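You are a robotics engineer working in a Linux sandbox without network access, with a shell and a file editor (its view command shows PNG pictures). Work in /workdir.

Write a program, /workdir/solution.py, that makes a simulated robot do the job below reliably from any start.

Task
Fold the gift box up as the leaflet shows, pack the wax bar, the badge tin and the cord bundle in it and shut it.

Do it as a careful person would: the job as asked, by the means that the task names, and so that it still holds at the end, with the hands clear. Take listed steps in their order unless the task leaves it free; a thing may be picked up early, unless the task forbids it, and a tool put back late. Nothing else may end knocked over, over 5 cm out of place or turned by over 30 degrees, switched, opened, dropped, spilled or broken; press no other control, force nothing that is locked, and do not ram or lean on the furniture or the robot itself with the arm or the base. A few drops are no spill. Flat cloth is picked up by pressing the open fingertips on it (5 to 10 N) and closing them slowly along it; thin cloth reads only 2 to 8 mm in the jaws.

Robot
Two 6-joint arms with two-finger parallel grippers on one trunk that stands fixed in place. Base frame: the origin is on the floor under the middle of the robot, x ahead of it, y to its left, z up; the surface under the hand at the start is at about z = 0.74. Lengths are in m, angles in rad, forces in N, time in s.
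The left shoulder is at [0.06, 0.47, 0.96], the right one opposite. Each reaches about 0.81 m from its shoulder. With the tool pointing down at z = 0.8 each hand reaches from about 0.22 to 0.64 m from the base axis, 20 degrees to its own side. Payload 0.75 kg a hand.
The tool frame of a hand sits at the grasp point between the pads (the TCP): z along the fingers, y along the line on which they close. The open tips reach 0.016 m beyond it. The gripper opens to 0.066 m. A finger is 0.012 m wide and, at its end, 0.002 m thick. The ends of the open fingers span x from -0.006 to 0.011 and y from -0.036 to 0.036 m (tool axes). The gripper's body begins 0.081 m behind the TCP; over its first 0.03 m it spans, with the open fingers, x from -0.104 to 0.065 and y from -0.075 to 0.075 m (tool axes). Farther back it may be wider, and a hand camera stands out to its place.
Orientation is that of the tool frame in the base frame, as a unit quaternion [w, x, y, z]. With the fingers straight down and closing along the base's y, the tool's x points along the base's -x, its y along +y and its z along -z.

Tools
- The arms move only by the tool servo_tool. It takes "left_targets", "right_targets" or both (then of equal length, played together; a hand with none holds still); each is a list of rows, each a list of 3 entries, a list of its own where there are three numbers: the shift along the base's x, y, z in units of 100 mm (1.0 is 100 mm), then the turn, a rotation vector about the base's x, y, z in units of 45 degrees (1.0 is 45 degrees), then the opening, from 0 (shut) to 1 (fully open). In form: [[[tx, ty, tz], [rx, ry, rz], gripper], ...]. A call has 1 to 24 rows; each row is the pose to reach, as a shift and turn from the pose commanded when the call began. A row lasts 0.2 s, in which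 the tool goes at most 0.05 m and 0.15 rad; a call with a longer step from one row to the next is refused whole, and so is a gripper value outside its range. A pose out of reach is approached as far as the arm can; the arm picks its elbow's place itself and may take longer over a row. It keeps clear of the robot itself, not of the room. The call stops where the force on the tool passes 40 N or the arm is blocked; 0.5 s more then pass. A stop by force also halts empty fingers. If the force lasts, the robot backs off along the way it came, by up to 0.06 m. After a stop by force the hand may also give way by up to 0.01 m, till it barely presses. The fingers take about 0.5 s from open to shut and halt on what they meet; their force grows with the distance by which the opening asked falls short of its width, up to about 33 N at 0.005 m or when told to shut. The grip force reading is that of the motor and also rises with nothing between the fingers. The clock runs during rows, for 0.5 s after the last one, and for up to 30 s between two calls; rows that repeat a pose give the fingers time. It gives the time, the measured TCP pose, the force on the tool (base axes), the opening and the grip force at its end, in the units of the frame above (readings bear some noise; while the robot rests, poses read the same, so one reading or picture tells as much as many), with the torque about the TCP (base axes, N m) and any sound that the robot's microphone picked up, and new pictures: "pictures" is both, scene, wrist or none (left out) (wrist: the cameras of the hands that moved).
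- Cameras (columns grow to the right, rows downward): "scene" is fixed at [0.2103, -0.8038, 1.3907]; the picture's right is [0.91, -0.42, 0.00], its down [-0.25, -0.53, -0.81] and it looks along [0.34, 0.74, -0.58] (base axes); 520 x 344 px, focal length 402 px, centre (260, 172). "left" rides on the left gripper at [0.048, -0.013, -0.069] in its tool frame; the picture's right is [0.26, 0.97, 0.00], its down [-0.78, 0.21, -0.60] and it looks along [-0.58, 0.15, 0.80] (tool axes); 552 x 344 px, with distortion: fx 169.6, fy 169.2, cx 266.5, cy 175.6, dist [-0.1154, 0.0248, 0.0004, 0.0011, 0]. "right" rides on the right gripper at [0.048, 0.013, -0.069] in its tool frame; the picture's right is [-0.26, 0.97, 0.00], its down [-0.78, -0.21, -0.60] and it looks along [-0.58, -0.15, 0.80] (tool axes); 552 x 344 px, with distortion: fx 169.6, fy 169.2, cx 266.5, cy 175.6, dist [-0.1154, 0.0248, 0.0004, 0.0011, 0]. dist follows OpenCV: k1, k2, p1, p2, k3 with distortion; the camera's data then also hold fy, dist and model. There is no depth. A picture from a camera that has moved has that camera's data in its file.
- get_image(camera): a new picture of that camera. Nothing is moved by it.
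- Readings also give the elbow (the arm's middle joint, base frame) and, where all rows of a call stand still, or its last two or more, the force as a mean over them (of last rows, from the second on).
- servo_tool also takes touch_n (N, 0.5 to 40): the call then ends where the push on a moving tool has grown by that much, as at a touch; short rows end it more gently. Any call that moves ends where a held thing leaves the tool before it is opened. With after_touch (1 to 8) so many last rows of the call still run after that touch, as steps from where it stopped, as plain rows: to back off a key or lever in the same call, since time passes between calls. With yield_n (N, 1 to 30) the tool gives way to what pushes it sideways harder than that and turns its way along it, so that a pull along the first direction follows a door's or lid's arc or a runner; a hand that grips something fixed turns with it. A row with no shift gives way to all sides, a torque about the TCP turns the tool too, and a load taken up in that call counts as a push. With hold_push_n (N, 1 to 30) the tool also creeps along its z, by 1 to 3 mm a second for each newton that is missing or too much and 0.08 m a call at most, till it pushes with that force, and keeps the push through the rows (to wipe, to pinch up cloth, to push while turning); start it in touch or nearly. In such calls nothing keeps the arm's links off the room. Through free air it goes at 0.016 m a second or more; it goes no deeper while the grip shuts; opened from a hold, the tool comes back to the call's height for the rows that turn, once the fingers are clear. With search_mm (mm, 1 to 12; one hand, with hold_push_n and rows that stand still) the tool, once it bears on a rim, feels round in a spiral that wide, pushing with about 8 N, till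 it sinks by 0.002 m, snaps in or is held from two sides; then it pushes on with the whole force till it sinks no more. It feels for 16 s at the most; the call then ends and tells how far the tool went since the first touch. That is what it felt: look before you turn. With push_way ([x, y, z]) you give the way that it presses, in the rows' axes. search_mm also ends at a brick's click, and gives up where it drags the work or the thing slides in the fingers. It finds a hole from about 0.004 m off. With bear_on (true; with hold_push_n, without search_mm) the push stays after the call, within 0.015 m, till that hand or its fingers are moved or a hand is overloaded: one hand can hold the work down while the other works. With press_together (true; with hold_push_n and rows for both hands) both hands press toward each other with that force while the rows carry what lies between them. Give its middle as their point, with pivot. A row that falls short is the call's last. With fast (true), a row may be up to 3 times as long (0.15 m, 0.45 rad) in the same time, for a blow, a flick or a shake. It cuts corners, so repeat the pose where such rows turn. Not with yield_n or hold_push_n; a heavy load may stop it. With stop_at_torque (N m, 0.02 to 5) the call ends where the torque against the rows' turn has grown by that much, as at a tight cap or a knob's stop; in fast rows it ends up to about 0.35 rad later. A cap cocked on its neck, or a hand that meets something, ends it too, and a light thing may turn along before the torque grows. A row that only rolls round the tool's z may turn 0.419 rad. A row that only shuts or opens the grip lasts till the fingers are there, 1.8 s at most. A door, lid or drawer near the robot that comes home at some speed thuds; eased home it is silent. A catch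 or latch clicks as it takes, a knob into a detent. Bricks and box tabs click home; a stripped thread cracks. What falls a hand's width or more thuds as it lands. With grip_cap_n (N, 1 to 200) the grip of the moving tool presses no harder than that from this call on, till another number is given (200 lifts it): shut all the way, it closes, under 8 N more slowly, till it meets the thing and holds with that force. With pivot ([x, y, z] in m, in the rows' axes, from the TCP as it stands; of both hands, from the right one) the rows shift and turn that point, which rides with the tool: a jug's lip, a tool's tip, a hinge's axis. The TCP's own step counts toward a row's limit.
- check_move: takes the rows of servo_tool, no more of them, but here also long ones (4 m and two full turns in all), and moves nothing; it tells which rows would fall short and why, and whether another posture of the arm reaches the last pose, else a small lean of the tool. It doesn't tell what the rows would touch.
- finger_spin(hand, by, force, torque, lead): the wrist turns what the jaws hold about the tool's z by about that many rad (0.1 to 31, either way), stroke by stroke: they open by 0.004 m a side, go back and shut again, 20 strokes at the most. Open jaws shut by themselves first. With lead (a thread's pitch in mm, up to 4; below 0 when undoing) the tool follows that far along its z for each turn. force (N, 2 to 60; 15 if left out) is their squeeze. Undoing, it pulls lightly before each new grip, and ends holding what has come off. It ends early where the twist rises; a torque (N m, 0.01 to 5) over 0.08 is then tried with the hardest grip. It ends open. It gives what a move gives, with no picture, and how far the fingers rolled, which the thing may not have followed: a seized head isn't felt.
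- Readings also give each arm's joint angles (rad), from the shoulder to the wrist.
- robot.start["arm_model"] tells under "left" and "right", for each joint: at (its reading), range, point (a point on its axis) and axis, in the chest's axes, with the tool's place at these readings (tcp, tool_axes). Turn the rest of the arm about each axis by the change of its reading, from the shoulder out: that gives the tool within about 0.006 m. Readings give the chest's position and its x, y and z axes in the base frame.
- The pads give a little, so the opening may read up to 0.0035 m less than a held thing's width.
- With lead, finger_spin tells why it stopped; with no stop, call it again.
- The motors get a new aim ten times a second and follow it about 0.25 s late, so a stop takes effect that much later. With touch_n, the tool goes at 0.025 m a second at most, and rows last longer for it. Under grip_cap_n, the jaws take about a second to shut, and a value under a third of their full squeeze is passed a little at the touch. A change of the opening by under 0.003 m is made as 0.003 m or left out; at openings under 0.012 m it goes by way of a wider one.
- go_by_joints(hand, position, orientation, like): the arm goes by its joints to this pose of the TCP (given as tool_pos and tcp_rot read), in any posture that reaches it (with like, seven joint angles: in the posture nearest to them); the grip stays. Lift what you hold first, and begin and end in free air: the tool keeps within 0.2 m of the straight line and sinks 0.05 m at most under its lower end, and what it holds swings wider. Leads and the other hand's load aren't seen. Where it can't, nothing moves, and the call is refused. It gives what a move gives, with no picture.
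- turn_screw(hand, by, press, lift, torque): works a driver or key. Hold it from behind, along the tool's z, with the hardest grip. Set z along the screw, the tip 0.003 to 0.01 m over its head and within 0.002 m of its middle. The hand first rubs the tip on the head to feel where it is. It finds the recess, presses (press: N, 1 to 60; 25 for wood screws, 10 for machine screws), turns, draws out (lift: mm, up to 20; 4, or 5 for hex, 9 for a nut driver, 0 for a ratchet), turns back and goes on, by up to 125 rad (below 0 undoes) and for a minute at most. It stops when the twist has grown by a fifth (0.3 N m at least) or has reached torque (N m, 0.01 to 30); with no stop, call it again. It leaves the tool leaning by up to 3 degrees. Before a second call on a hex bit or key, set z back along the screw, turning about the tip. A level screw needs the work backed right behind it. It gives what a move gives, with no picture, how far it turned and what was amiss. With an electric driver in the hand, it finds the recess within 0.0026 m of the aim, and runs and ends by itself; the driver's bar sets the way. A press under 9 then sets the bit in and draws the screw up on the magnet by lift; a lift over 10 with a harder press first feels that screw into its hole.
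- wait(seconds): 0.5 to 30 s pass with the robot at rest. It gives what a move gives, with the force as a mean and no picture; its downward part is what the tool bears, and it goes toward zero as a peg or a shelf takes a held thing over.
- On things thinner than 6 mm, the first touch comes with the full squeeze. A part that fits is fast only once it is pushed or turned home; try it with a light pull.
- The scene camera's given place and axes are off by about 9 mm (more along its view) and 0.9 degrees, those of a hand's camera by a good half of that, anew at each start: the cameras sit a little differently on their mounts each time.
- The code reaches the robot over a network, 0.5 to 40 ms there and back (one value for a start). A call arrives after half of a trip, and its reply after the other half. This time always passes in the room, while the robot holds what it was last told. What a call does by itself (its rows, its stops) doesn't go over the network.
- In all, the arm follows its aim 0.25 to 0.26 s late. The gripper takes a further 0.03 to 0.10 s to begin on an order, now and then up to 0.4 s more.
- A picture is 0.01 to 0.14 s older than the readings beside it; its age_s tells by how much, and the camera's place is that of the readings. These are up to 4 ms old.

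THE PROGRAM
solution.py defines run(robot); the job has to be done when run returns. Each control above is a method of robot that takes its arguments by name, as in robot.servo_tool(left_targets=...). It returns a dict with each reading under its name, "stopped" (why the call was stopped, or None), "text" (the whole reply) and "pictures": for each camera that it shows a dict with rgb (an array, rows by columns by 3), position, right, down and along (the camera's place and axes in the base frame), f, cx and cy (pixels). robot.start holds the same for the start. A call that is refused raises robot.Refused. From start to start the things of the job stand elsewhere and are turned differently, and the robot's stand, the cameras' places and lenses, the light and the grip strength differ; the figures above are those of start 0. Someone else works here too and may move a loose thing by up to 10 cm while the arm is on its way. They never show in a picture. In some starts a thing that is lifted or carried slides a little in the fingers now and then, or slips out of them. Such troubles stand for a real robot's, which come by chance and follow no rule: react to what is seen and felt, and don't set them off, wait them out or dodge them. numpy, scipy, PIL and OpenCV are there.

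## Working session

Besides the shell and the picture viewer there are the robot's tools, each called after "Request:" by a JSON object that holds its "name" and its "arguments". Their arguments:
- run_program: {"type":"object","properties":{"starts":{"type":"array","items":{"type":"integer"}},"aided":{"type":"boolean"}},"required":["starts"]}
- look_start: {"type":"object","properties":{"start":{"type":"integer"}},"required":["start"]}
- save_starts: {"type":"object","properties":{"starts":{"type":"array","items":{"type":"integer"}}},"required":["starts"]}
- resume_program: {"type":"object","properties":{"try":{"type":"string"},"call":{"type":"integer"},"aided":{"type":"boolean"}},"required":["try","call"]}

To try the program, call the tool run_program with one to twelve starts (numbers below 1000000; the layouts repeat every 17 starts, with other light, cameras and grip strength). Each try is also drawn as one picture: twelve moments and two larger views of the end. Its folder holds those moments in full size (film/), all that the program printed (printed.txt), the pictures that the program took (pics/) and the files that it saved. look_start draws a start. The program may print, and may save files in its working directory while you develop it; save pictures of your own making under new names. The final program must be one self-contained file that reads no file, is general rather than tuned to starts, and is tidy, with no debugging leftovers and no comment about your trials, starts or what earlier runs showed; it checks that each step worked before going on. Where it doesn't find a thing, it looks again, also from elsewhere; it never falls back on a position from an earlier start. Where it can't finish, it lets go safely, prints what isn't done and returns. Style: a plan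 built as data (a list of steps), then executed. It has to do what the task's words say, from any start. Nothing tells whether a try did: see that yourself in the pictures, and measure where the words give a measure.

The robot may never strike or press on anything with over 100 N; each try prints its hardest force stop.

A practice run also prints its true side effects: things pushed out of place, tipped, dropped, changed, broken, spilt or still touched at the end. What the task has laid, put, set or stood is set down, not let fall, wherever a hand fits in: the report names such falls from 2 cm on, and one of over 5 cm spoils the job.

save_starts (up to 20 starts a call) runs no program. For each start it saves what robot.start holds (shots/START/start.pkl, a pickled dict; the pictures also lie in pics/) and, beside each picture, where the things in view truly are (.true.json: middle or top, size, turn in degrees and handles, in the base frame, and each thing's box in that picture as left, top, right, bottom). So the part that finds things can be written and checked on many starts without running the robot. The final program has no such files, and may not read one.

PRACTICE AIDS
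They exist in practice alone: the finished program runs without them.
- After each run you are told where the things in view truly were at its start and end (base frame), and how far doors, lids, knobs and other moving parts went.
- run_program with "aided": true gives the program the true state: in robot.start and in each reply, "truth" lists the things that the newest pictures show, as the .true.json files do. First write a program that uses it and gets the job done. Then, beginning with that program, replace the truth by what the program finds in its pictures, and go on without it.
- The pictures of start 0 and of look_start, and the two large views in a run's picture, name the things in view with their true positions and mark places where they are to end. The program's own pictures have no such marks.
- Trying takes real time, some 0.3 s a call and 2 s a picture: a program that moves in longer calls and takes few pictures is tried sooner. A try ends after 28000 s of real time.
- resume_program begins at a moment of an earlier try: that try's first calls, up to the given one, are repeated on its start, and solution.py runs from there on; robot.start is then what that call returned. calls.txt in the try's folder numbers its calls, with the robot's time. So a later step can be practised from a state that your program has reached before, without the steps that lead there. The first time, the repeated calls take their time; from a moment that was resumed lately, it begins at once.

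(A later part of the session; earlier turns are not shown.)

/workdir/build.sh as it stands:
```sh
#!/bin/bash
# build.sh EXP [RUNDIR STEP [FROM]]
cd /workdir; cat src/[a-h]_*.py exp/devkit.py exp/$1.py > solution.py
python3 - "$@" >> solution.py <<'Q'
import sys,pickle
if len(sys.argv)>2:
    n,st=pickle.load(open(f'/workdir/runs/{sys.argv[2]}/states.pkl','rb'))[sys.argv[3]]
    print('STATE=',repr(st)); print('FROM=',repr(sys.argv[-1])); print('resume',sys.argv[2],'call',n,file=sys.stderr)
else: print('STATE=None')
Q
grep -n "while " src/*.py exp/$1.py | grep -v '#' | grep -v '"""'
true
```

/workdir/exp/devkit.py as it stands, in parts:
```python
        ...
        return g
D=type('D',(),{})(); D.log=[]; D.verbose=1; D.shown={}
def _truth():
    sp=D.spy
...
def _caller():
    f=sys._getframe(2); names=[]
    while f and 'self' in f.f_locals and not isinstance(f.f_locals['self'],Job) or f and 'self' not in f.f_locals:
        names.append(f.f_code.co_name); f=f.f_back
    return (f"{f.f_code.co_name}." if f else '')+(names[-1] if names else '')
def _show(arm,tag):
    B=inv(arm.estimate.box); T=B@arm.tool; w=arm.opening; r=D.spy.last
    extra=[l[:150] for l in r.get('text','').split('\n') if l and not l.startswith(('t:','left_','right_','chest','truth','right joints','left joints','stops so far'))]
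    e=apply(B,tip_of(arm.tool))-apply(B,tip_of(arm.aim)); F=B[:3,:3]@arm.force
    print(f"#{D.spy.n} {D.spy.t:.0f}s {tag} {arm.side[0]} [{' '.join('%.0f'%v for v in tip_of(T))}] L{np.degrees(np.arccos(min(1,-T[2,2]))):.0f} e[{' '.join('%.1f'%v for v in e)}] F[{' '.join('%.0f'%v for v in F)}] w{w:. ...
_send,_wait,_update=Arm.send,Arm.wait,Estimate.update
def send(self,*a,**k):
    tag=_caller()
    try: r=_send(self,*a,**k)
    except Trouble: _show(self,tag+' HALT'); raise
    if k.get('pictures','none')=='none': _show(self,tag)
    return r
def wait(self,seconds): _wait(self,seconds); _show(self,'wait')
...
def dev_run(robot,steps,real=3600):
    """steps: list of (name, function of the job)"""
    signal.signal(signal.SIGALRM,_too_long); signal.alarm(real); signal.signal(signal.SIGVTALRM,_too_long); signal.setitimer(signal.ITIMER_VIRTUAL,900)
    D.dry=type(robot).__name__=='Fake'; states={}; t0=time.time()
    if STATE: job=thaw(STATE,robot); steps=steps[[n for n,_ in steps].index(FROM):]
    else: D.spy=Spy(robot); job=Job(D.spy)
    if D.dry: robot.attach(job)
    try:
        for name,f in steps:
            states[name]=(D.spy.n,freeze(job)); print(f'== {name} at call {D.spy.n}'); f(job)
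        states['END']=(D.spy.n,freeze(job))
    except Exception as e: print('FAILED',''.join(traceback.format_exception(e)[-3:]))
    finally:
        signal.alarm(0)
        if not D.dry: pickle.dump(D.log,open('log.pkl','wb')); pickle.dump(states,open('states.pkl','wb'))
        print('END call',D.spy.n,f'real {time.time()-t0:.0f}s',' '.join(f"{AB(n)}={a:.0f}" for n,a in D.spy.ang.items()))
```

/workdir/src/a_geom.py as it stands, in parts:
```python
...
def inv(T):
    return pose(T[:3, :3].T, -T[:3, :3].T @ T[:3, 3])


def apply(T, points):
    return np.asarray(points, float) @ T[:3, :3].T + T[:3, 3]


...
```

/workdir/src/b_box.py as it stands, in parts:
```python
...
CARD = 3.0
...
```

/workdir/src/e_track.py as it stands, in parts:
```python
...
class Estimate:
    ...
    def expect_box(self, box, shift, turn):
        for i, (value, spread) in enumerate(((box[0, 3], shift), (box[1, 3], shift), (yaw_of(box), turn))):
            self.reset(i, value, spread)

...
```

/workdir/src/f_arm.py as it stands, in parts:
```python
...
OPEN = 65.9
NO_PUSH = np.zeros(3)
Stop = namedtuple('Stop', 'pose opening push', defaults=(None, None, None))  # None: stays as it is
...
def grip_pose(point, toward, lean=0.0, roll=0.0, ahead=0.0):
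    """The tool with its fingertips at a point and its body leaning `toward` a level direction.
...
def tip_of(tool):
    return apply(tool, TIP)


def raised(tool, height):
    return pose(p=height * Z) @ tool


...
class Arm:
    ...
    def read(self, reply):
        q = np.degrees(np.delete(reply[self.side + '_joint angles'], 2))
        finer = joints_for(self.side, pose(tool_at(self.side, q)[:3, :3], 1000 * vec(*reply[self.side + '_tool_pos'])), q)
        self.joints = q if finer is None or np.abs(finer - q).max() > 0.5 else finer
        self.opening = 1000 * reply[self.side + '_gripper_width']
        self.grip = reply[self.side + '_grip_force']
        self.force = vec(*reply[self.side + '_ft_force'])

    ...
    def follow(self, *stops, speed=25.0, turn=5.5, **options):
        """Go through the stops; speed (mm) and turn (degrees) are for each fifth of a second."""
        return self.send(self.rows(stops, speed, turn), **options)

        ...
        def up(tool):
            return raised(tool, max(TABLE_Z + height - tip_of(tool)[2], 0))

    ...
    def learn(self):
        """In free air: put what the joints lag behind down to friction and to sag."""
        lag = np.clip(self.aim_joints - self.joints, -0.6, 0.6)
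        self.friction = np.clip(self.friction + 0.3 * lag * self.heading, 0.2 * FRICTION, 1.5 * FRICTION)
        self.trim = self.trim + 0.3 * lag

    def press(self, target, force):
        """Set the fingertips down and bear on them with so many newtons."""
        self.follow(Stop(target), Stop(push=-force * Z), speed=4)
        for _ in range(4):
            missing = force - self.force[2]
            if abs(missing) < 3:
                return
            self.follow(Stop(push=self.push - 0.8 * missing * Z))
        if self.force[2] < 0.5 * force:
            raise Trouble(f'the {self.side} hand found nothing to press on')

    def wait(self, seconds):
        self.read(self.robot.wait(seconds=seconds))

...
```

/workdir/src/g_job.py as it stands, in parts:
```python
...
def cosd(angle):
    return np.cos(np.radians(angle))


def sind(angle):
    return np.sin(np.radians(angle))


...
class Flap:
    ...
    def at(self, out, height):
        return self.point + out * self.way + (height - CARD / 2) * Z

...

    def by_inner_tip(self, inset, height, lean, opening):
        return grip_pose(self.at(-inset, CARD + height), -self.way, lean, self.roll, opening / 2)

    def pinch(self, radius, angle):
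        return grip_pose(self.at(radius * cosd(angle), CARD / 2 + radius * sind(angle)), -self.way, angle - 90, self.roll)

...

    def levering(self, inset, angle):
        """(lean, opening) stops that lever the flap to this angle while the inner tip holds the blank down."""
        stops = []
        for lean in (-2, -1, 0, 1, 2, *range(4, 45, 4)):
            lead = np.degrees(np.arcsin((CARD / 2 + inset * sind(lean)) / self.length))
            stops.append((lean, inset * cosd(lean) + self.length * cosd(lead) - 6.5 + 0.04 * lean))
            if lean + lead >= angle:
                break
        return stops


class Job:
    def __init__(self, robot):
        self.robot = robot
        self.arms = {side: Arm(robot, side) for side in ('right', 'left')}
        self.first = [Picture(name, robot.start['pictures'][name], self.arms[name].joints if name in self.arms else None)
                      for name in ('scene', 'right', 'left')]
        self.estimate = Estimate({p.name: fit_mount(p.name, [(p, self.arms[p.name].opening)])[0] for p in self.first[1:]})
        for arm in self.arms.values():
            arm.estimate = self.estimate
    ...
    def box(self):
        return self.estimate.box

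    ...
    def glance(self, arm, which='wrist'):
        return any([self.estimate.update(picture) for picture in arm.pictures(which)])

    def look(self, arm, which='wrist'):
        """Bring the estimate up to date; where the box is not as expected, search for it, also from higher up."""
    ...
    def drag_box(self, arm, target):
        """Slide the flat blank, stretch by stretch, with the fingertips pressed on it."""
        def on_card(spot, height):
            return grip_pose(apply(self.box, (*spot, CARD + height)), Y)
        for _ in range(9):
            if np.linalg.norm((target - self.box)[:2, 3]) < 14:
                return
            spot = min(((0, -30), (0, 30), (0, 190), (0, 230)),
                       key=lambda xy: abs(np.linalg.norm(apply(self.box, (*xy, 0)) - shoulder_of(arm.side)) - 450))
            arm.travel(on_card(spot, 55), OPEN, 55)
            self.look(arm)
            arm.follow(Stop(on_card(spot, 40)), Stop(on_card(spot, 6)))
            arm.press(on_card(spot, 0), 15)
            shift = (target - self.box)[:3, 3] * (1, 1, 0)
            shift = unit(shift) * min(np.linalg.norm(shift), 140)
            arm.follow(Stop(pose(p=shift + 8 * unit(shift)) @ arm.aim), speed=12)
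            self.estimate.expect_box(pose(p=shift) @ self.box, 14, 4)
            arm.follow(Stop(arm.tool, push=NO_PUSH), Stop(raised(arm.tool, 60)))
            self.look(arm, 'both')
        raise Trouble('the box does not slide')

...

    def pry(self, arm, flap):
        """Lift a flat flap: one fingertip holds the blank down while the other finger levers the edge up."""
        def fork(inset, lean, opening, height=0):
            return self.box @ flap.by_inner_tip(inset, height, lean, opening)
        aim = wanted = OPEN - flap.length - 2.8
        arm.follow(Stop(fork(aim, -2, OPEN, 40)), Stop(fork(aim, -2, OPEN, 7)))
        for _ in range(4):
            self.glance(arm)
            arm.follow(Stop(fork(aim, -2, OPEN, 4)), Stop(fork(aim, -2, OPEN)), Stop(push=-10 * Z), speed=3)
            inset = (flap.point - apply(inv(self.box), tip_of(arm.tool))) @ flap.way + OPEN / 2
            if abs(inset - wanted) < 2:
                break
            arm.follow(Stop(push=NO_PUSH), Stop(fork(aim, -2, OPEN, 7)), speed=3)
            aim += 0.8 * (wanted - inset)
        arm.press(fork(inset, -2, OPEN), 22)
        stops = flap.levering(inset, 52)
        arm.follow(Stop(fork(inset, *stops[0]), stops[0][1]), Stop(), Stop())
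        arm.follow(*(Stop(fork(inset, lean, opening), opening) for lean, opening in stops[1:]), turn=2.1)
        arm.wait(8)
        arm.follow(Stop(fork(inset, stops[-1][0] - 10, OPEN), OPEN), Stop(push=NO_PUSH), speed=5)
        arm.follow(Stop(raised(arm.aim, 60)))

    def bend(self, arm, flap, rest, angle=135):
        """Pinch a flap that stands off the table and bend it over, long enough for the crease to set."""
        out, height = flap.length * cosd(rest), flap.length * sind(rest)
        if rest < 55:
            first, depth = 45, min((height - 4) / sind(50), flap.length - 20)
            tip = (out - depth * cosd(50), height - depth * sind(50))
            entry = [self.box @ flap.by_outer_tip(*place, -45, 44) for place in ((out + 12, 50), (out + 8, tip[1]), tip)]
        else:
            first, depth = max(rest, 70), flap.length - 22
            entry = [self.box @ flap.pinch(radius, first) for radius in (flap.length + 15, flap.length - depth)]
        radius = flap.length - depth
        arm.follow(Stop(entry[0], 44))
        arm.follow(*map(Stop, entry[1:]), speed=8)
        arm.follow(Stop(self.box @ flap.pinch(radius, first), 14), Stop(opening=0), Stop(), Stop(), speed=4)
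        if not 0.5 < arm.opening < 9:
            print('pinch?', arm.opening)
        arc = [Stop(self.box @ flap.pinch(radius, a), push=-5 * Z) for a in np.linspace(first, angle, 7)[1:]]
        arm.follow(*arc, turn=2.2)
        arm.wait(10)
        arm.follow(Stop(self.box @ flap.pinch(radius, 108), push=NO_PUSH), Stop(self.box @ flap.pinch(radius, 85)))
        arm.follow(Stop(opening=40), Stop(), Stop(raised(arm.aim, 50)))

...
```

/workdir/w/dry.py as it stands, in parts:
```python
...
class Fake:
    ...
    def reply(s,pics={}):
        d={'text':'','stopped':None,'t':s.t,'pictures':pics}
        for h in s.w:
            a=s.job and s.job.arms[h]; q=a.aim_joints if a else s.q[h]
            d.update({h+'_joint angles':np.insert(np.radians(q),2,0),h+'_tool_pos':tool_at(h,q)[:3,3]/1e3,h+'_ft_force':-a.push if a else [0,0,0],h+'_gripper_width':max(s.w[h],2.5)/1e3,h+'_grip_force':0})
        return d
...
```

Request:
{"name": "run_program", "arguments": {"starts": [7,0], "aided": true}}

```text
start 7: the program ran to its end; ended at 199 s after 101 calls; force stops 1, the hardest at 40 N; side effects: gift box is still touched; picture: runs/022_start7/film.png
truly, at the start (base frame, m): gift box middle [0.39, -0.269, 0.741], turned 163.0 degrees; wax bar middle [0.559, 0.059, 0.749], turned -61.0 degrees; gift box inside top [0.39, -0.27, 0.743], turned 163.0 degrees; badge tin middle [0.614, -0.123, 0.749], turned 26.0 degrees; cord bundle middle [0.511, -0.057, 0.749], turned -6.0 degrees; gift box right side middle [0.292, -0.24, 0.741], turned to -0.0 degrees (shut 90.0, open 0.0); gift box back wall middle [0.36, -0.371, 0.741], turned to -0.0 degrees (shut 90.0, open 0.0); gift box right back ear middle [0.262, -0.342, 0.741], turned to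 0.0 degrees (shut 90.0, open 0.0); gift box front wall middle [0.421, -0.166, 0.741], turned to -0.0 degrees (shut 90.0, open 0.0); gift box right front ear middle [0.323, -0.137, 0.741], turned to -0.0 degrees (shut 90.0, open 0.0); gift box left side middle [0.488, -0.298, 0.741], turned to -0.0 degrees (shut 90.0, open 0.0); gift box wall top middle [0.429, -0.138, 0.741], turned to -0.0 degrees (shut 90.0, open 0.0); gift box left back ear middle [0.457, -0.4, 0.741], turned to 0.0 degrees (shut 90.0, open 0.0); gift box inner wall middle [0.437, -0.111, 0.741], turned to 0.0 degrees (shut 90.0, open 0.0); gift box left front ear middle [0.518, -0.195, 0.741], turned to -0.0 degrees (shut 90.0, open 0.0); gift box lid middle [0.331, -0.469, 0.741], turned to 0.0 degrees (shut 90.0, open 0.0)
truly, at the end (base frame, m): gift box middle [0.312, -0.313, 0.741], turned 164.0 degrees; wax bar middle [0.559, 0.059, 0.749], turned -61.0 degrees; gift box inside top [0.312, -0.314, 0.743], turned 164.0 degrees; badge tin middle [0.614, -0.123, 0.749], turned 26.0 degrees; cord bundle middle [0.511, -0.057, 0.749], turned -6.0 degrees; gift box left side middle [0.41, -0.34, 0.743], turned to 3.1 degrees (shut 90.0, open 0.0); gift box left front ear middle [0.439, -0.237, 0.743], turned to 0.1 degrees (shut 90.0, open 0.0); gift box left back ear middle [0.381, -0.443, 0.743], turned to 0.1 degrees (shut 90.0, open 0.0); gift box front wall middle [0.341, -0.209, 0.742], turned to 0.1 degrees (shut 90.0, open 0.0); gift box back wall middle [0.283, -0.416, 0.742], turned to 0.0 degrees (shut 90.0, open 0.0); gift box right side middle [0.234, -0.291, 0.767], turned to 78.9 degrees (shut 90.0, open 0.0); gift box wall top middle [0.349, -0.182, 0.742], turned to -0.0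 degrees (shut 90.0, open 0.0); gift box inner wall middle [0.357, -0.154, 0.742], turned to -0.0 degrees (shut 90.0, open 0.0); gift box right front ear middle [0.263, -0.187, 0.767], turned to -0.1 degrees (shut 90.0, open 0.0); gift box right back ear middle [0.205, -0.393, 0.767], turned to -0.0 degrees (shut 90.0, open 0.0); gift box left lid wing middle [0.343, -0.542, 0.742], turned to 0.0 degrees (shut 90.0, open 0.0)
truly, parts that move: gift box right side turns from 90 (shut) to 0 (open) degrees: -0 at the start, -0 to 134.2 on the way, 78.9 at the end; gift box back wall turns from 90 (shut) to 0 (open) degrees: -0 at the start, -0 to 0.3 on the way, 0 at the end; gift box right back ear turns from 90 (shut) to 0 (open) degrees: 0 at the start, 0 to 0 on the way, -0 at the end; gift box front wall turns from 90 (shut) to 0 (open) degrees: -0 at the start, -0 to 0.2 on the way, 0.1 at the end; gift box right front ear turns from 90 (shut) to 0 (open) degrees: -0 at the start, -0.1 to -0 on the way, -0.1 at the end; gift box left side turns from 90 (shut) to 0 (open) degrees: -0 at the start, -0 to 3.1 on the way, 3.1 at the end; gift box wall top turns from 90 (shut) to 0 (open) degrees: -0 at the start, -0 to -0 on the way, -0 at the end; gift box left back ear turns from 90 (shut) to 0 (open) degrees: 0 at the start, 0 to 0.1 on the way, 0.1 at the end
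2 1] L2 e[0.0 -2.4 -0.6] F[-0 -0 17] w65.8/0 | 324,-313,165 
#84 163s pry.press r [-99 -2 1] L2 e[-0.2 -2.4 -0.6] F[-2 -2 20] w66.0/0 | 324,-313,165 
#85 164s pry.follow r [-93 1 2] L2 e[0.7 0.7 -0.4] F[-7 -4 10] w55.9/3 | 319,-313,165 
#87 170s pry.follow r [-82 1 21] L43 e[2.9 0.7 -0.3] F[1 2 31] w52.1/0 | 317,-314,165 
#87 170s pry.follow r [-82 1 21] L43 e[2.9 0.7 -0.3] F[1 2 31] w52.1/0 | 317,-314,165 
#88 179s wait r [-82 1 21] L43 e[3.2 0.5 -0.4] F[-1 2 32] w51.6/0 | 317,-314,165 
#89 180s pry.follow r [-94 -3 24] L34 e[-0.7 -2.5 2.9] F[2 1 -0] w65.5/0 | 318,-313,165 
#90 181s pry.follow r [-94 0 82] L34 e[-0.8 0.5 0.6] F[2 -0 -3] w65.5/0 | 318,-313,165 
#91 184s look_at_flap.travel r [-84 -1 80] L0 e[0.4 -0.8 0.2] F[4 2 0] w65.5/0 | 318,-313,165 
#92 look r 92/3/8 moved[-7.1 -0.7 -0.5] err[-0.3 -1.4 -0.7] s-=-0(0)
#93 186s pry.follow r [-97 1 9] L2 e[0.1 1.4 0.5] F[-2 -0 1] w65.5/0 | 318,-313,165 
#94 look r 90/0/0 moved[-0.1  0.1 -0. ] err[-0.4 -1.3 -0.7] 
#95 189s pry.follow r [-96 1 1] L2 e[1.7 1.4 -0.6] F[1 1 11] w65.5/0 | 318,-313,165 
#96 190s pry.press r [-95 2 2] L2 e[0.1 1.6 -0.3] F[-6 -3 11] w65.0/0 | 318,-313,165 
#97 191s pry.press r [-95 2 2] L2 e[0.2 1.6 -0.3] F[-6 -3 18] w64.8/0 | 318,-313,165 
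#98 192s pry.press r [-95 1 1] L2 e[0.4 1.4 -0.4] F[-5 -3 20] w64.8/0 | 318,-313,165 
#99 193s pry.follow r [-92 3 1] L2 e[-0.4 2.9 -0.6] F[-8 -2 15] w60.7/5 | 314,-313,165 
#101 199s pry.follow HALT r [-82 2 24] L42 e[0.0 0.0 0.0] F[2 1 4] w57.8/0 | 312,-313,164 s-=3 stopped in row 1 (right hand): the force on the tool passed its limit at 40 N (the readings are from after the stop); the commanded pose is now the me
#101 199s pry.follow HALT r [-82 2 24] L42 e[0.0 0.0 0.0] F[2 1 4] w57.8/0 | 312,-313,164  stopped in row 1 (right hand): the force on the tool passed its limit at 40 N (the readings are from after the stop); the commanded pose is now the me
FAILED   File "solution.py", line 676, in send
    reply, done = self.play(rows[:24], pictures, options)
                  ~~~~~~~~~^^^^^^^^^^^^^^^^^^^^^^^^^^^^^^
  File "solution.py", line 673, in play
    raise Trouble(f"the {self.side} arm halted: {reply['stopped'] or 'out of reach'}")
<run_path>.Trouble: the right arm halted: stopped in row 1 (right hand): the force on the tool passed its limit at 40 N (the readings are from after the stop); the commanded pose is now the measured one

END call 101 real 230s s+=79 back=0 be+=-0 front=0 fe+=-0 s-=3 rim=-0 be-=0 inner=-0 fe-=0 lid=0 w+=0 w-=0

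start 0: the program ran to its end; ended at 81 s after 48 calls; force stops 1, the hardest at 49 N; side effects: none; picture: runs/022_start0/film.png
truly, at the start (base frame, m): gift box middle [0.423, -0.214, 0.741], turned 26.0 degrees; wax bar middle [0.605, 0.078, 0.749], turned -110.0 degrees; gift box inside top [0.422, -0.213, 0.743], turned 26.0 degrees; badge tin middle [0.432, 0.215, 0.749], turned -55.0 degrees; cord bundle middle [0.718, 0.209, 0.749], turned 79.0 degrees; gift box back wall middle [0.376, -0.118, 0.741], turned to -0.0 degrees (shut 90.0, open 0.0); gift box right back ear middle [0.468, -0.074, 0.741], turned to 0.0 degrees (shut 90.0, open 0.0); gift box left back ear middle [0.284, -0.162, 0.741], turned to 0.0 degrees (shut 90.0, open 0.0); gift box lid middle [0.332, -0.026, 0.741], turned to 0.0 degrees (shut 90.0, open 0.0); gift box right side middle [0.515, -0.17, 0.741], turned to -0.0 degrees (shut 90.0, open 0.0); gift box left side middle [0.33, -0.258, 0.741], turned to -0.0 degrees (shut 90.0, open 0.0); gift box right lid wing middle [0.414, 0.017, 0.741], turned to 0.0 degrees (shut 90.0, open 0.0); gift box left lid wing middle [0.248, -0.062, 0.741], turned to 0.0 degrees (shut 90.0, open 0.0); gift box front wall middle [0.469, -0.311, 0.741], turned to -0.0 degrees (shut 90.0, open 0.0); gift box right front ear middle [0.561, -0.267, 0.741], turned to -0.0 degrees (shut 90.0, open 0.0); gift box left front ear middle [0.377, -0.355, 0.741], turned to -0.0 degrees (shut 90.0, open 0.0)
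truly, at the end (base frame, m): gift box middle [0.472, -0.526, 0.741], turned 27.0 degrees; wax bar middle [0.605, 0.078, 0.749], turned -110.0 degrees; gift box inside top [0.471, -0.525, 0.743], turned 27.0 degrees; badge tin middle [0.432, 0.215, 0.749], turned -55.0 degrees; cord bundle middle [0.718, 0.209, 0.749], turned 79.0 degrees; gift box left side middle [0.384, -0.572, 0.754], turned to 28.1 degrees (shut 90.0, open 0.0); gift box left front ear middle [0.434, -0.667, 0.754], turned to 0.0 degrees (shut 90.0, open 0.0); gift box left back ear middle [0.335, -0.477, 0.754], turned to 0.1 degrees (shut 90.0, open 0.0); gift box front wall middle [0.521, -0.621, 0.742], turned to 0.1 degrees (shut 90.0, open 0.0); gift box back wall middle [0.423, -0.431, 0.742], turned to 0.0 degrees (shut 90.0, open 0.0); gift box wall top middle [0.535, -0.647, 0.742], turned to 0.0 degrees (shut 90.0, open 0.0); gift box inner wall middle [0.548, -0.672, 0.742], turned to -0.0 degrees (shut 90.0, open 0.0); gift box right side middle [0.563, -0.479, 0.742], turned to 0.0 degrees (shut 90.0, open 0.0); gift box right front ear middle [0.612, -0.574, 0.742], turned to 0.0 degrees (shut 90.0, open 0.0); gift box right back ear middle [0.513, -0.384, 0.742], turned to 0.0 degrees (shut 90.0, open 0.0); gift box left lid wing middle [0.293, -0.38, 0.742], turned to 0.1 degrees (shut 90.0, open 0.0)
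truly, parts that move: gift box back wall turns from 90 (shut) to 0 (open) degrees: -0 at the start, -0 to -0 on the way, 0 at the end; gift box right back ear turns from 90 (shut) to 0 (open) degrees: 0 at the start, 0 to 0 on the way, 0 at the end; gift box left back ear turns from 90 (shut) to 0 (open) degrees: 0 at the start, 0 to 0.1 on the way, 0.1 at the end; gift box lid turns from 90 (shut) to 0 (open) degrees: 0 at the start, 0 to 0 on the way, 0 at the end; gift box right side turns from 90 (shut) to 0 (open) degrees: -0 at the start, -0 to -0 on the way, 0 at the end; gift box left side turns from 90 (shut) to 0 (open) degrees: -0 at the start, -0 to 53.4 on the way, 28.1 at the end; gift box right lid wing turns from 90 (shut) to 0 (open) degrees: 0 at the start, 0 to 0.1 on the way, 0.1 at the end; gift box left lid wing turns from 90 (shut) to 0 (open) degrees: 0 at the start, 0 to 0.1 on the way, 0.1 at the end
rag_box.follow r [-2 30 9] L0 e[-1.6 0.2 0.1] F[1 -1 2] w65.9/0 | 481,-513,28 
#30 48s drag_box.press r [-2 30 4] L0 e[-1.6 0.1 0.5] F[-1 0 18] w65.9/0 | 481,-513,28 
#31 49s drag_box.press r [-2 30 4] L0 e[-1.6 0.1 0.5] F[-3 2 18] w65.9/0 | 481,-513,28 
#32 50s drag_box.press r [-2 30 4] L0 e[-1.7 0.0 0.5] F[0 0 16] w65.9/0 | 481,-513,28 
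#33 51s drag_box.follow r [-21 23 3] L0 e[4.7 5.0 0.4] F[7 -1 4] w65.9/0 | 471,-524,28 
#34 52s drag_box.follow r [-3 31 63] L0 e[-0.2 -0.8 -0.6] F[-1 0 -4] w65.9/0 | 471,-524,28 
#35 look s 118/0/0 moved[2.4 5.6 0.3] err[5.2 2.9 0.2] 
#35 look r 138/5/1 moved[ 0.3 -0.5 -0. ] err[5.6 2.4 0.1] 
== side1 at call 35
#36 54s look_at_flap.travel r [-7 27 69] L0 e[0.1 -1.0 -1.0] F[-1 0 -3] w65.9/0 | 471,-524,28 
#37 58s look_at_flap.travel r [-85 1 79] L0 e[0.0 0.9 -0.9] F[4 -5 -2] w65.9/0 | 471,-524,28 
#38 look r 108/1/2 moved[-0.8 -0.5 -0. ] err[4.8 1.9 0.1] 
#39 60s pry.follow r [-98 1 8] L2 e[-1.1 1.0 -1.2] F[1 1 2] w65.9/0 | 471,-524,28 
#40 look r 78/1/0 moved[ 0.  -0.1  0. ] err[4.8 1.8 0.1] 
#41 62s pry.follow r [-99 1 2] L2 e[-1.6 1.3 0.1] F[-2 2 18] w65.5/0 | 471,-524,28 
#42 64s pry.press r [-99 1 2] L2 e[-0.3 1.5 -0.1] F[3 -1 17] w65.9/0 | 471,-524,28 
#43 64s pry.press r [-99 1 2] L2 e[-0.3 1.5 -0.1] F[1 -0 20] w65.9/0 | 471,-524,28 
#44 66s pry.follow r [-99 1 2] L1 e[-5.2 1.1 0.2] F[-9 6 28] w59.0/13 | 470,-526,28 s-=1
#46 72s pry.follow r [-88 0 23] L43 e[-2.8 0.1 1.8] F[-15 10 35] w54.4/8 | 471,-526,28 s-=53
#46 72s pry.follow r [-88 0 23] L43 e[-2.8 0.1 1.8] F[-15 10 35] w54.4/8 | 471,-526,28 
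#47 81s wait r [-87 -0 23] L44 e[-2.2 -0.2 1.9] F[-11 9 34] w54.4/7 | 472,-526,27 
#48 81s pry.follow HALT r [-90 0 28] L44 e[0.0 0.0 0.0] F[-6 4 5] w65.5/0 | 472,-526,27 s-=28 stopped in row 2 (right hand): the force on the tool passed its limit at 49 N (the readings are from after the stop); the commanded pose is now the me
FAILED   File "solution.py", line 676, in send
    reply, done = self.play(rows[:24], pictures, options)
                  ~~~~~~~~~^^^^^^^^^^^^^^^^^^^^^^^^^^^^^^
  File "solution.py", line 673, in play
    raise Trouble(f"the {self.side} arm halted: {reply['stopped'] or 'out of reach'}")
<run_path>.Trouble: the right arm halted: stopped in row 2 (right hand): the force on the tool passed its limit at 49 N (the readings are from after the stop); the commanded pose is now the measured one

END call 48 real 104s back=0 be+=0 be-=0 lid=0 s+=0 s-=28 w+=0 w-=0 front=0 fe+=0 fe-=0 rim=0 inner=-0 flap=0
```

```bash
cd /workdir && sed -n 17,112p runs/022_start7/printed.txt | grep -v 'look r' | cut -c1-130 | uniq
```

```text
#13 23s drag_box.follow r [-0 30 11] L0 e[-0.1 0.3 1.8] F[-0 -0 2] w66.0/0 | 446,-296,159 
#14 24s drag_box.press r [1 31 2] L0 e[0.9 1.4 -0.7] F[-0 0 16] w66.0/0 | 446,-296,159 
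#15 26s drag_box.follow r [-9 35 2] L1 e[12.9 -8.8 -0.8] F[8 -1 15] w66.0/0 | 453,-302,159 
#16 27s drag_box.follow r [6 26 60] L1 e[-0.3 0.6 -2.0] F[-1 1 -4] w66.0/0 | 454,-303,159 
#17 look s 254/4/0 moved[-2.2  8.1 -0. ] err[ 1.9 -1.5 -0.7] 
== side1 at call 17
#18 29s look_at_flap.travel r [1 32 68] L1 e[0.2 1.0 -1.8] F[-0 0 -4] w66.0/0 | 454,-303,159 
#19 33s look_at_flap.travel r [84 1 80] L0 e[-1.0 0.6 -0.4] F[-3 -5 -2] w66.0/0 | 454,-303,159 
#21 35s pry.follow r [98 2 10] L2 e[1.1 1.7 1.1] F[-1 0 2] w66.0/0 | 454,-303,159 
#23 38s pry.follow r [99 2 1] L2 e[1.2 2.4 -0.4] F[-1 -0 8] w66.0/0 | 454,-303,159 
#24 39s pry.press r [98 2 1] L2 e[-0.1 2.3 -0.6] F[-2 -1 18] w66.0/0 | 454,-303,159 
#25 40s pry.press r [98 2 1] L2 e[-0.2 2.3 -0.7] F[-2 -1 21] w66.0/0 | 454,-303,159 
#26 42s pry.follow r [98 2 2] L2 e[4.9 2.4 -0.5] F[7 7 25] w60.5/15 | 453,-302,159 s+=1
#28 48s pry.follow r [87 3 22] L43 e[2.6 2.7 0.3] F[11 11 32] w55.2/9 | 453,-302,159 s+=54
#28 48s pry.follow r [87 3 22] L43 e[2.6 2.7 0.3] F[11 11 32] w55.2/9 | 453,-302,159 
#29 57s wait r [87 2 22] L43 e[1.9 2.2 0.4] F[9 8 29] w55.2/9 | 454,-302,159 
#30 58s pry.follow r [94 1 22] L34 e[0.7 1.1 0.3] F[-1 -1 -0] w65.8/0 | 455,-301,159 s+=29
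#31 59s pry.follow r [94 -0 80] L34 e[1.5 -0.1 -1.5] F[1 -0 -3] w66.0/0 | 455,-301,159 
#32 61s look_at_flap.travel r [84 1 80] L0 e[-0.3 0.6 0.4] F[-4 -4 -1] w66.0/0 | 455,-301,159 
#34 65s bend.follow r [118 0 66] L45 e[0.7 0.2 0.3] F[-1 -2 2] w43.2/0 | 455,-301,159 
#35 68s bend.follow r [89 -1 20] L45 e[0.5 -0.5 0.3] F[0 3 1] w43.2/0 | 455,-301,159 
#36 70s bend.follow r [93 -1 21] L46 e[-1.2 -0.9 2.3] F[-2 -3 5] w2.4/32 | 464,-306,158 s+=40
#38 79s bend.follow r [52 0 23] L44 e[-7.3 0.2 4.7] F[1 2 10] w1.9/31 | 458,-302,159 s+=134
#38 79s bend.follow r [52 0 23] L44 e[-7.3 0.2 4.7] F[1 2 10] w1.9/31 | 458,-302,159 
#39 90s wait r [52 0 23] L44 e[-7.3 0.2 4.3] F[-0 1 9] w1.9/31 | 458,-302,159 
#40 92s bend.follow r [76 -2 33] L5 e[-2.5 -2.1 6.9] F[-0 0 8] w1.9/31 | 459,-301,159 s+=85
#41 94s bend.follow r [79 -1 75] L5 e[0.1 -0.7 -1.2] F[-0 0 -3] w39.8/0 | 459,-301,159 s+=79
#42 95s look_at_flap.travel r [84 0 80] L0 e[-0.7 0.1 -0.4] F[4 3 2] w66.0/0 | 459,-301,159 
== align at call 43
place [ 331.1 -315.2] 165.0
#44 97s carry_box.travel r [76 1 81] L0 e[-0.7 0.6 0.2] F[4 3 2] w49.9/0 | 459,-301,159 
#46 99s carry_box.follow r [76 2 25] L0 e[-0.8 1.7 -0.7] F[-1 -1 2] w49.9/0 | 459,-301,159 
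#47 100s carry_box.follow r [76 1 24] L0 e[-0.5 1.4 -1.9] F[-0 -2 5] w1.9/31 | 460,-302,158 s+=89
#48 103s carry_box.follow r [189 68 26] L0 e[-0.3 0.7 0.7] F[-3 -3 -3] w1.9/31 | 333,-313,166 tilt1 z2 
#49 105s carry_box.follow r [191 68 82] L0 e[1.4 0.6 1.2] F[0 1 -4] w50.4/0 | 332,-313,165 s+=79
#50 look s 247/18/0 moved[0.4 0.1 0. ] err[-0.5 -2.1  0. ] 
== side2 at call 50
#51 108s look_at_flap.travel r [-83 0 81] L0 e[1.5 0.1 0.7] F[4 2 0] w66.0/0 | 332,-313,165 
#53 110s pry.follow r [-95 1 10] L2 e[2.5 1.0 1.0] F[0 -1 2] w66.0/0 | 332,-313,165 
#55 113s pry.follow r [-94 2 1] L2 e[3.4 2.1 -0.6] F[0 -0 16] w66.0/0 | 332,-313,166 
#56 114s pry.follow r [-95 2 7] L2 e[2.8 2.0 -1.8] F[-1 -2 -4] w66.0/0 | 332,-313,166 
#58 117s pry.follow r [-100 -1 1] L2 e[0.3 -1.0 -0.6] F[2 1 8] w66.0/0 | 332,-313,166 
#59 118s pry.follow r [-101 -1 9] L2 e[-1.4 -0.8 0.3] F[-1 -1 -3] w66.0/0 | 332,-313,166 
#61 121s pry.follow r [-98 1 1] L2 e[0.2 1.1 -0.5] F[-2 1 11] w65.8/0 | 332,-313,166 
#62 122s pry.press r [-98 1 1] L2 e[0.0 1.2 -0.5] F[-4 -1 20] w65.5/0 | 332,-313,166 
#63 124s pry.follow r [-94 2 2] L2 e[-1.2 1.7 -0.2] F[-9 -2 9] w58.1/5 | 328,-313,166 
#65 130s pry.follow r [-83 2 22] L43 e[1.4 1.6 0.6] F[-0 4 30] w53.5/0 | 326,-312,165 
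#66 138s wait r [-83 1 22] L43 e[1.6 1.3 0.5] F[-0 3 28] w53.3/0 | 326,-312,165 
#67 140s pry.follow r [-93 1 23] L34 e[-0.6 0.5 2.1] F[1 0 -3] w66.0/0 | 327,-312,165 
#68 141s pry.follow r [-93 1 83] L34 e[-0.4 0.8 1.3] F[0 0 -3] w66.0/0 | 327,-312,165 
#69 144s look_at_flap.travel r [-85 -1 80] L0 e[-0.1 -1.2 -0.1] F[5 2 -0] w66.0/0 | 327,-312,165 
#71 146s pry.follow r [-94 2 7] L3 e[3.5 1.7 -1.4] F[2 0 1] w66.0/0 | 327,-312,165 
#73 148s pry.follow r [-95 1 1] L2 e[2.8 1.5 -0.6] F[1 -0 14] w66.0/0 | 327,-312,165 
#74 150s pry.follow r [-94 2 9] L3 e[3.0 2.0 -0.2] F[-3 -2 -3] w66.0/0 | 325,-312,165 
#76 153s pry.follow r [-102 -1 2] L2 e[-2.2 -1.4 -0.1] F[1 0 9] w66.0/0 | 325,-312,165 
#77 154s pry.follow r [-103 -2 10] L2 e[-3.0 -1.9 1.4] F[-3 -2 -4] w66.0/0 | 325,-313,165 
#79 157s pry.follow r [-93 0 2] L2 e[2.6 0.5 -0.3] F[-1 1 11] w65.8/0 | 325,-313,165 
#80 158s pry.follow r [-92 1 7] L3 e[4.0 1.3 -2.2] F[-2 -1 -4] w66.0/0 | 324,-313,165 
#82 161s pry.follow r [-99 -3 1] L2 e[0.3 -2.5 -0.4] F[3 0 9] w66.0/0 | 324,-313,165 
#83 162s pry.press r [-99 -2 1] L2 e[0.0 -2.4 -0.6] F[-0 -0 17] w65.8/0 | 324,-313,165 
#84 163s pry.press r [-99 -2 1] L2 e[-0.2 -2.4 -0.6] F[-2 -2 20] w66.0/0 | 324,-313,165 
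#85 164s pry.follow r [-93 1 2] L2 e[0.7 0.7 -0.4] F[-7 -4 10] w55.9/3 | 319,-313,165 
#87 170s pry.follow r [-82 1 21] L43 e[2.9 0.7 -0.3] F[1 2 31] w52.1/0 | 317,-314,165 
#88 179s wait r [-82 1 21] L43 e[3.2 0.5 -0.4] F[-1 2 32] w51.6/0 | 317,-314,165 
#89 180s pry.follow r [-94 -3 24] L34 e[-0.7 -2.5 2.9] F[2 1 -0] w65.5/0 | 318,-313,165 
#90 181s pry.follow r [-94 0 82] L34 e[-0.8 0.5 0.6] F[2 -0 -3] w65.5/0 | 318,-313,165 
#91 184s look_at_flap.travel r [-84 -1 80] L0 e[0.4 -0.8 0.2] F[4 2 0] w65.5/0 | 318,-313,165 
#93 186s pry.follow r [-97 1 9] L2 e[0.1 1.4 0.5] F[-2 -0 1] w65.5/0 | 318,-313,165 
#95 189s pry.follow r [-96 1 1] L2 e[1.7 1.4 -0.6] F[1 1 11] w65.5/0 | 318,-313,165 
#96 190s pry.press r [-95 2 2] L2 e[0.1 1.6 -0.3] F[-6 -3 11] w65.0/0 | 318,-313,165 
#97 191s pry.press r [-95 2 2] L2 e[0.2 1.6 -0.3] F[-6 -3 18] w64.8/0 | 318,-313,165 
#98 192s pry.press r [-95 1 1] L2 e[0.4 1.4 -0.4] F[-5 -3 20] w64.8/0 | 318,-313,165 
#99 193s pry.follow r [-92 3 1] L2 e[-0.4 2.9 -0.6] F[-8 -2 15] w60.7/5 | 314,-313,165 
#101 199s pry.follow HALT r [-82 2 24] L42 e[0.0 0.0 0.0] F[2 1 4] w57.8/0 | 312,-313,164 s-=3 stopped in row 1 (right hand): the 
#101 199s pry.follow HALT r [-82 2 24] L42 e[0.0 0.0 0.0] F[2 1 4] w57.8/0 | 312,-313,164  stopped in row 1 (right hand): the forc
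```

```bash
cd /workdir && python3 - <<'Q'
def edit(path):
    global s,P
    P=path; s=open(path).read()
def save(): open(P,'w').write(s)
def swap(start,end,new):
    global s
    a=s.index(start); b=s.index(end,a) if end else len(s); s=s[:a]+new+s[b:]
edit('src/f_arm.py')
swap("    def press(self","    def press(self",'''    def approach(self, above, target, within=1.2):
        """Come down to a pose in free air; what the joints miss it by is allowed for in another run-up."""
        for _ in range(4):
            self.follow(Stop(above, push=NO_PUSH), Stop(target), speed=10)
            if np.linalg.norm(tip_of(self.tool) - tip_of(target)) < within:
                return
            self.trim = np.clip(self.trim + 0.8 * (self.aim_joints - self.joints), -1.2, 1.2)

''')
s=s.replace("self.trim = self.trim + 0.3 * lag","self.trim = 0.7 * self.trim + 0.3 * lag")
save()
edit('src/g_job.py')
swap("    def by_inner_tip","    def pinch",'''    def by_inner_tip(self, inset, height, lean, opening):
        return grip_pose(self.at(-inset, CARD + height + 2.2 * max(sind(lean), 0)), -self.way, lean, self.roll, opening / 2)

''')
swap("    def levering(self","class Job",'''    def levering(self, inset, lean):
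        """With the inner tip on the blank and the flap's edge on the outer finger: the flap's angle and the opening."""
        lead = np.degrees(np.arcsin((CARD / 2 + inset * sind(lean)) / self.length))
        return lean + lead, inset * cosd(lean) + self.length * cosd(lead)


''')
swap("    def pry(self","    def bend",'''    def pry(self, arm, flap):
        """Lift a flat flap: one fingertip holds the blank down while the other finger levers the edge up."""
        def fork(lean, opening=OPEN, height=0):
            return self.box @ flap.by_inner_tip(inset, height, lean, opening)

        def lever(lean, force):
            span = flap.levering(inset, lean)[1]
            return Stop(fork(lean, span - 2), span - 6.5 + 0.04 * lean, -force * Z)
        level = -0.8
        for _ in range(5):
            inset = OPEN - flap.length - 2.8
            arm.follow(Stop(fork(level, height=30), OPEN), Stop(fork(level, height=10)))
            self.look(arm)
            arm.approach(fork(level, height=25), fork(level, height=3))
            arm.press(fork(level), 22)
            inset = (flap.point - apply(inv(self.box), tip_of(arm.tool))) @ flap.way + OPEN / 2
            arm.follow(lever(level, -arm.push[2]), Stop(), Stop(), Stop())
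            if arm.grip > 8:
                break
            before = self.box
            self.estimate.expect_box(before, 3, 1)
            self.glance(arm)
            slid = -apply(inv(before), self.box[:3, 3]) @ flap.way
            level += 1.0 if slid > 1.5 else -1.0
            arm.follow(Stop(push=NO_PUSH), Stop(raised(arm.aim, 15)))
        else:
            return
        force = -arm.push[2]
        leans = [lean for lean in (*np.arange(level + 1, 3), *range(4, 45, 4)) if flap.levering(inset, lean)[0] < 56]
        arm.follow(*(lever(lean, force - lean / 10) for lean in leans), turn=2.1)
        arm.wait(8)
        arm.follow(*(lever(lean, force - 6) for lean in leans[:-7:-1]))
        arm.follow(Stop(push=NO_PUSH), Stop(raised(arm.aim, 4), OPEN), Stop(), Stop(raised(arm.aim, 60)))

''')
s=s.replace("[:2, 3]) < 14:","[:2, 3]) < 20:")
s=s.replace("arm.follow(Stop(arm.tool, push=NO_PUSH), Stop(raised(arm.tool, 60)))","arm.follow(Stop(arm.tool, push=NO_PUSH), Stop(raised(arm.tool, 75)))")
save()
edit('exp/devkit.py')
s=s.replace("    tag=_caller()\n    try: r=_send(self,*a,**k)\n    except Trouble: _show(self,tag+' HALT'); raise\n    if k.get('pictures','none')=='none': _show(self,tag)\n",
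"    tag=_caller(); D.depth+=1\n    try: r=_send(self,*a,**k)\n    except Trouble: D.depth==1 and _show(self,tag+' HALT'); raise\n    finally: D.depth-=1\n    if k.get('pictures','none')=='none' and not D.depth: _show(self,tag)\n").replace("D.shown={}\n","D.shown={}; D.depth=0\n",1)
s=s.replace("l[:150] for l in","l[:90] for l in").replace("print('FAILED',''.join(traceback.format_exception(e)[-3:]))","print('FAILED',repr(e)[:150],[(f.name,f.lineno) for f in traceback.extract_tb(e.__traceback__)][1:])")
s=s.replace("    D.dry=type","    import io,builtins; D.out=io.StringIO(); keep=sys.stdout\n    if type(robot).__name__!='Fake': sys.stdout=D.out\n    D.dry=type")
s=s.replace("for n,a in D.spy.ang.items()))","for n,a in D.spy.ang.items()))\n        sys.stdout=keep\n        if not D.dry: open('log.txt','w').write(D.out.getvalue()); print(''.join(D.out.getvalue().splitlines(True)[-2:]))")
save()
Q
sed -i "s/h+'_grip_force':0/h+'_grip_force':12/" w/dry.py
cat > w/lg.sh <<'Q'
#!/bin/bash
# lg.sh RUN START [from-step] [grep -v pattern]
f=$(ls -d /workdir/runs/$(printf %03d $1)_start$2*)/log.txt
sed -n "/== ${3:-}/,\$p" $f | grep -Ev "${4:-^$}" | sed 's/\.follow//' | cut -c1-170
Q
chmod +x w/lg.sh; ./build.sh f2; timeout 280 python3 w/dry.py 7 | grep -v '^#'
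```

```text
== find at call 2
== park at call 2
== drag at call 3
== side1 at call 10
== align at call 33
place [ 331.1 -315.2] 165.0
== side2 at call 40
END call 63 real 4s 
close: {}
```

Request:
{"name": "run_program", "arguments": {"starts": [7,0], "aided": true}}

```text
start 7: the program ran to its end; ended at 138 s after 60 calls; force stops 0; side effects: none; picture: runs/023_start7/film.png
truly, at the start (base frame, m): gift box middle [0.39, -0.269, 0.741], turned 163.0 degrees; wax bar middle [0.559, 0.059, 0.749], turned -61.0 degrees; gift box inside top [0.39, -0.27, 0.743], turned 163.0 degrees; badge tin middle [0.614, -0.123, 0.749], turned 26.0 degrees; cord bundle middle [0.511, -0.057, 0.749], turned -6.0 degrees; gift box right side middle [0.292, -0.24, 0.741], turned to -0.0 degrees (shut 90.0, open 0.0); gift box back wall middle [0.36, -0.371, 0.741], turned to -0.0 degrees (shut 90.0, open 0.0); gift box right back ear middle [0.262, -0.342, 0.741], turned to 0.0 degrees (shut 90.0, open 0.0); gift box front wall middle [0.421, -0.166, 0.741], turned to -0.0 degrees (shut 90.0, open 0.0); gift box right front ear middle [0.323, -0.137, 0.741], turned to -0.0 degrees (shut 90.0, open 0.0); gift box left side middle [0.488, -0.298, 0.741], turned to -0.0 degrees (shut 90.0, open 0.0); gift box wall top middle [0.429, -0.138, 0.741], turned to -0.0 degrees (shut 90.0, open 0.0); gift box left back ear middle [0.457, -0.4, 0.741], turned to 0.0 degrees (shut 90.0, open 0.0); gift box inner wall middle [0.437, -0.111, 0.741], turned to 0.0 degrees (shut 90.0, open 0.0); gift box left front ear middle [0.518, -0.195, 0.741], turned to -0.0 degrees (shut 90.0, open 0.0); gift box lid middle [0.331, -0.469, 0.741], turned to 0.0 degrees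 (shut 90.0, open 0.0)
truly, at the end (base frame, m): gift box middle [0.456, -0.296, 0.742], turned 161.0 degrees; wax bar middle [0.559, 0.059, 0.749], turned -61.0 degrees; gift box inside top [0.455, -0.297, 0.743], turned 161.0 degrees; badge tin middle [0.614, -0.123, 0.749], turned 26.0 degrees; cord bundle middle [0.511, -0.057, 0.749], turned -6.0 degrees; gift box right side middle [0.359, -0.262, 0.742], turned to 0.0 degrees (shut 90.0, open 0.0); gift box right front ear middle [0.395, -0.161, 0.742], turned to 0.1 degrees (shut 90.0, open 0.0); gift box right back ear middle [0.324, -0.363, 0.742], turned to 0.6 degrees (shut 90.0, open 0.0); gift box front wall middle [0.491, -0.194, 0.742], turned to 0.1 degrees (shut 90.0, open 0.0); gift box back wall middle [0.421, -0.397, 0.741], turned to -0.0 degrees (shut 90.0, open 0.0); gift box wall top middle [0.5, -0.167, 0.742], turned to 0.0 degrees (shut 90.0, open 0.0); gift box inner wall middle [0.51, -0.14, 0.742], turned to -0.0 degrees (shut 90.0, open 0.0); gift box left side middle [0.552, -0.329, 0.742], turned to 0.1 degrees (shut 90.0, open 0.0); gift box left front ear middle [0.587, -0.228, 0.742], turned to 0.0 degrees (shut 90.0, open 0.0); gift box right lid wing middle [0.299, -0.466, 0.742], turned to 0.0 degrees (shut 90.0, open 0.0); gift box left back ear middle [0.517, -0.43, 0.742], turned to 0.0 degrees (shut 90.0, open 0.0)
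truly, parts that move: gift box right side turns from 90 (shut) to 0 (open) degrees: -0 at the start, -0 to 0.9 on the way, 0 at the end; gift box back wall turns from 90 (shut) to 0 (open) degrees: -0 at the start, -0 to 0.1 on the way, -0 at the end; gift box right back ear turns from 90 (shut) to 0 (open) degrees: 0 at the start, 0 to 0.6 on the way, 0.6 at the end; gift box front wall turns from 90 (shut) to 0 (open) degrees: -0 at the start, -0 to 0.1 on the way, 0.1 at the end; gift box right front ear turns from 90 (shut) to 0 (open) degrees: -0 at the start, -0 to 0.1 on the way, 0.1 at the end; gift box left side turns from 90 (shut) to 0 (open) degrees: -0 at the start, -0 to 0.1 on the way, 0.1 at the end; gift box wall top turns from 90 (shut) to 0 (open) degrees: -0 at the start, -0 to -0 on the way, 0 at the end; gift box left back ear turns from 90 (shut) to 0 (open) degrees: 0 at the start, 0 to 0 on the way, 0 at the end
FAILED Trouble('the side+ does not stay up') [('<lambda>', 1128), ('fold', 1018)]
END call 60 real 147s s+=0 back=-0 be+=1 front=0 fe+=0 s-=0 rim=0 be-=0 inner=-0 fe-=0 lid=0 w+=0

start 0: the program ran to its end; ended at 157 s after 74 calls; force stops 0; side effects: none; picture: runs/023_start0/film.png
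truly, at the start (base frame, m): gift box middle [0.423, -0.214, 0.741], turned 26.0 degrees; wax bar middle [0.605, 0.078, 0.749], turned -110.0 degrees; gift box inside top [0.422, -0.213, 0.743], turned 26.0 degrees; badge tin middle [0.432, 0.215, 0.749], turned -55.0 degrees; cord bundle middle [0.718, 0.209, 0.749], turned 79.0 degrees; gift box back wall middle [0.376, -0.118, 0.741], turned to -0.0 degrees (shut 90.0, open 0.0); gift box right back ear middle [0.468, -0.074, 0.741], turned to 0.0 degrees (shut 90.0, open 0.0); gift box left back ear middle [0.284, -0.162, 0.741], turned to 0.0 degrees (shut 90.0, open 0.0); gift box lid middle [0.332, -0.026, 0.741], turned to 0.0 degrees (shut 90.0, open 0.0); gift box right side middle [0.515, -0.17, 0.741], turned to -0.0 degrees (shut 90.0, open 0.0); gift box left side middle [0.33, -0.258, 0.741], turned to -0.0 degrees (shut 90.0, open 0.0); gift box right lid wing middle [0.414, 0.017, 0.741], turned to 0.0 degrees (shut 90.0, open 0.0); gift box left lid wing middle [0.248, -0.062, 0.741], turned to 0.0 degrees (shut 90.0, open 0.0); gift box front wall middle [0.469, -0.311, 0.741], turned to -0.0 degrees (shut 90.0, open 0.0); gift box right front ear middle [0.561, -0.267, 0.741], turned to -0.0 degrees (shut 90.0, open 0.0); gift box left front ear middle [0.377, -0.355, 0.741], turned to -0.0 degrees (shut 90.0, open 0.0)
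truly, at the end (base frame, m): gift box middle [0.482, -0.518, 0.742], turned 25.0 degrees; wax bar middle [0.605, 0.078, 0.749], turned -110.0 degrees; gift box inside top [0.481, -0.516, 0.743], turned 25.0 degrees; badge tin middle [0.432, 0.215, 0.749], turned -55.0 degrees; cord bundle middle [0.718, 0.209, 0.749], turned 79.0 degrees; gift box left side middle [0.389, -0.56, 0.742], turned to 0.1 degrees (shut 90.0, open 0.0); gift box left front ear middle [0.434, -0.658, 0.742], turned to 0.0 degrees (shut 90.0, open 0.0); gift box left back ear middle [0.345, -0.463, 0.742], turned to 0.0 degrees (shut 90.0, open 0.0); gift box front wall middle [0.527, -0.615, 0.742], turned to 0.1 degrees (shut 90.0, open 0.0); gift box back wall middle [0.438, -0.42, 0.742], turned to 0.0 degrees (shut 90.0, open 0.0); gift box wall top middle [0.539, -0.642, 0.742], turned to 0.0 degrees (shut 90.0, open 0.0); gift box inner wall middle [0.55, -0.668, 0.742], turned to -0.0 degrees (shut 90.0, open 0.0); gift box right side middle [0.575, -0.475, 0.742], turned to 0.0 degrees (shut 90.0, open 0.0); gift box right front ear middle [0.619, -0.573, 0.742], turned to 0.0 degrees (shut 90.0, open 0.0); gift box left lid wing middle [0.31, -0.363, 0.742], turned to 0.0 degrees (shut 90.0, open 0.0); gift box right back ear middle [0.531, -0.378, 0.742], turned to 0.0 degrees (shut 90.0, open 0.0)
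truly, parts that move: gift box back wall turns from 90 (shut) to 0 (open) degrees: -0 at the start, -0.1 to -0 on the way, 0 at the end; gift box right back ear turns from 90 (shut) to 0 (open) degrees: 0 at the start, 0 to 0.1 on the way, 0 at the end; gift box left back ear turns from 90 (shut) to 0 (open) degrees: 0 at the start, 0 to 0 on the way, 0 at the end; gift box lid turns from 90 (shut) to 0 (open) degrees: 0 at the start, 0 to 0.1 on the way, 0 at the end; gift box right side turns from 90 (shut) to 0 (open) degrees: -0 at the start, -0 to -0 on the way, 0 at the end; gift box left side turns from 90 (shut) to 0 (open) degrees: -0 at the start, -0 to 0.9 on the way, 0.1 at the end; gift box right lid wing turns from 90 (shut) to 0 (open) degrees: 0 at the start, 0 to 0.1 on the way, 0.1 at the end; gift box left lid wing turns from 90 (shut) to 0 (open) degrees: 0 at the start, 0 to 0 on the way, 0 at the end
FAILED Trouble('the side- does not stay up') [('<lambda>', 1128), ('fold', 1018)]
END call 74 real 174s back=0 be+=0 be-=0 lid=0 s+=0 s-=0 w+=0 w-=0 front=0 fe+=0 fe-=0 rim=0 inner=-0 flap=0
```

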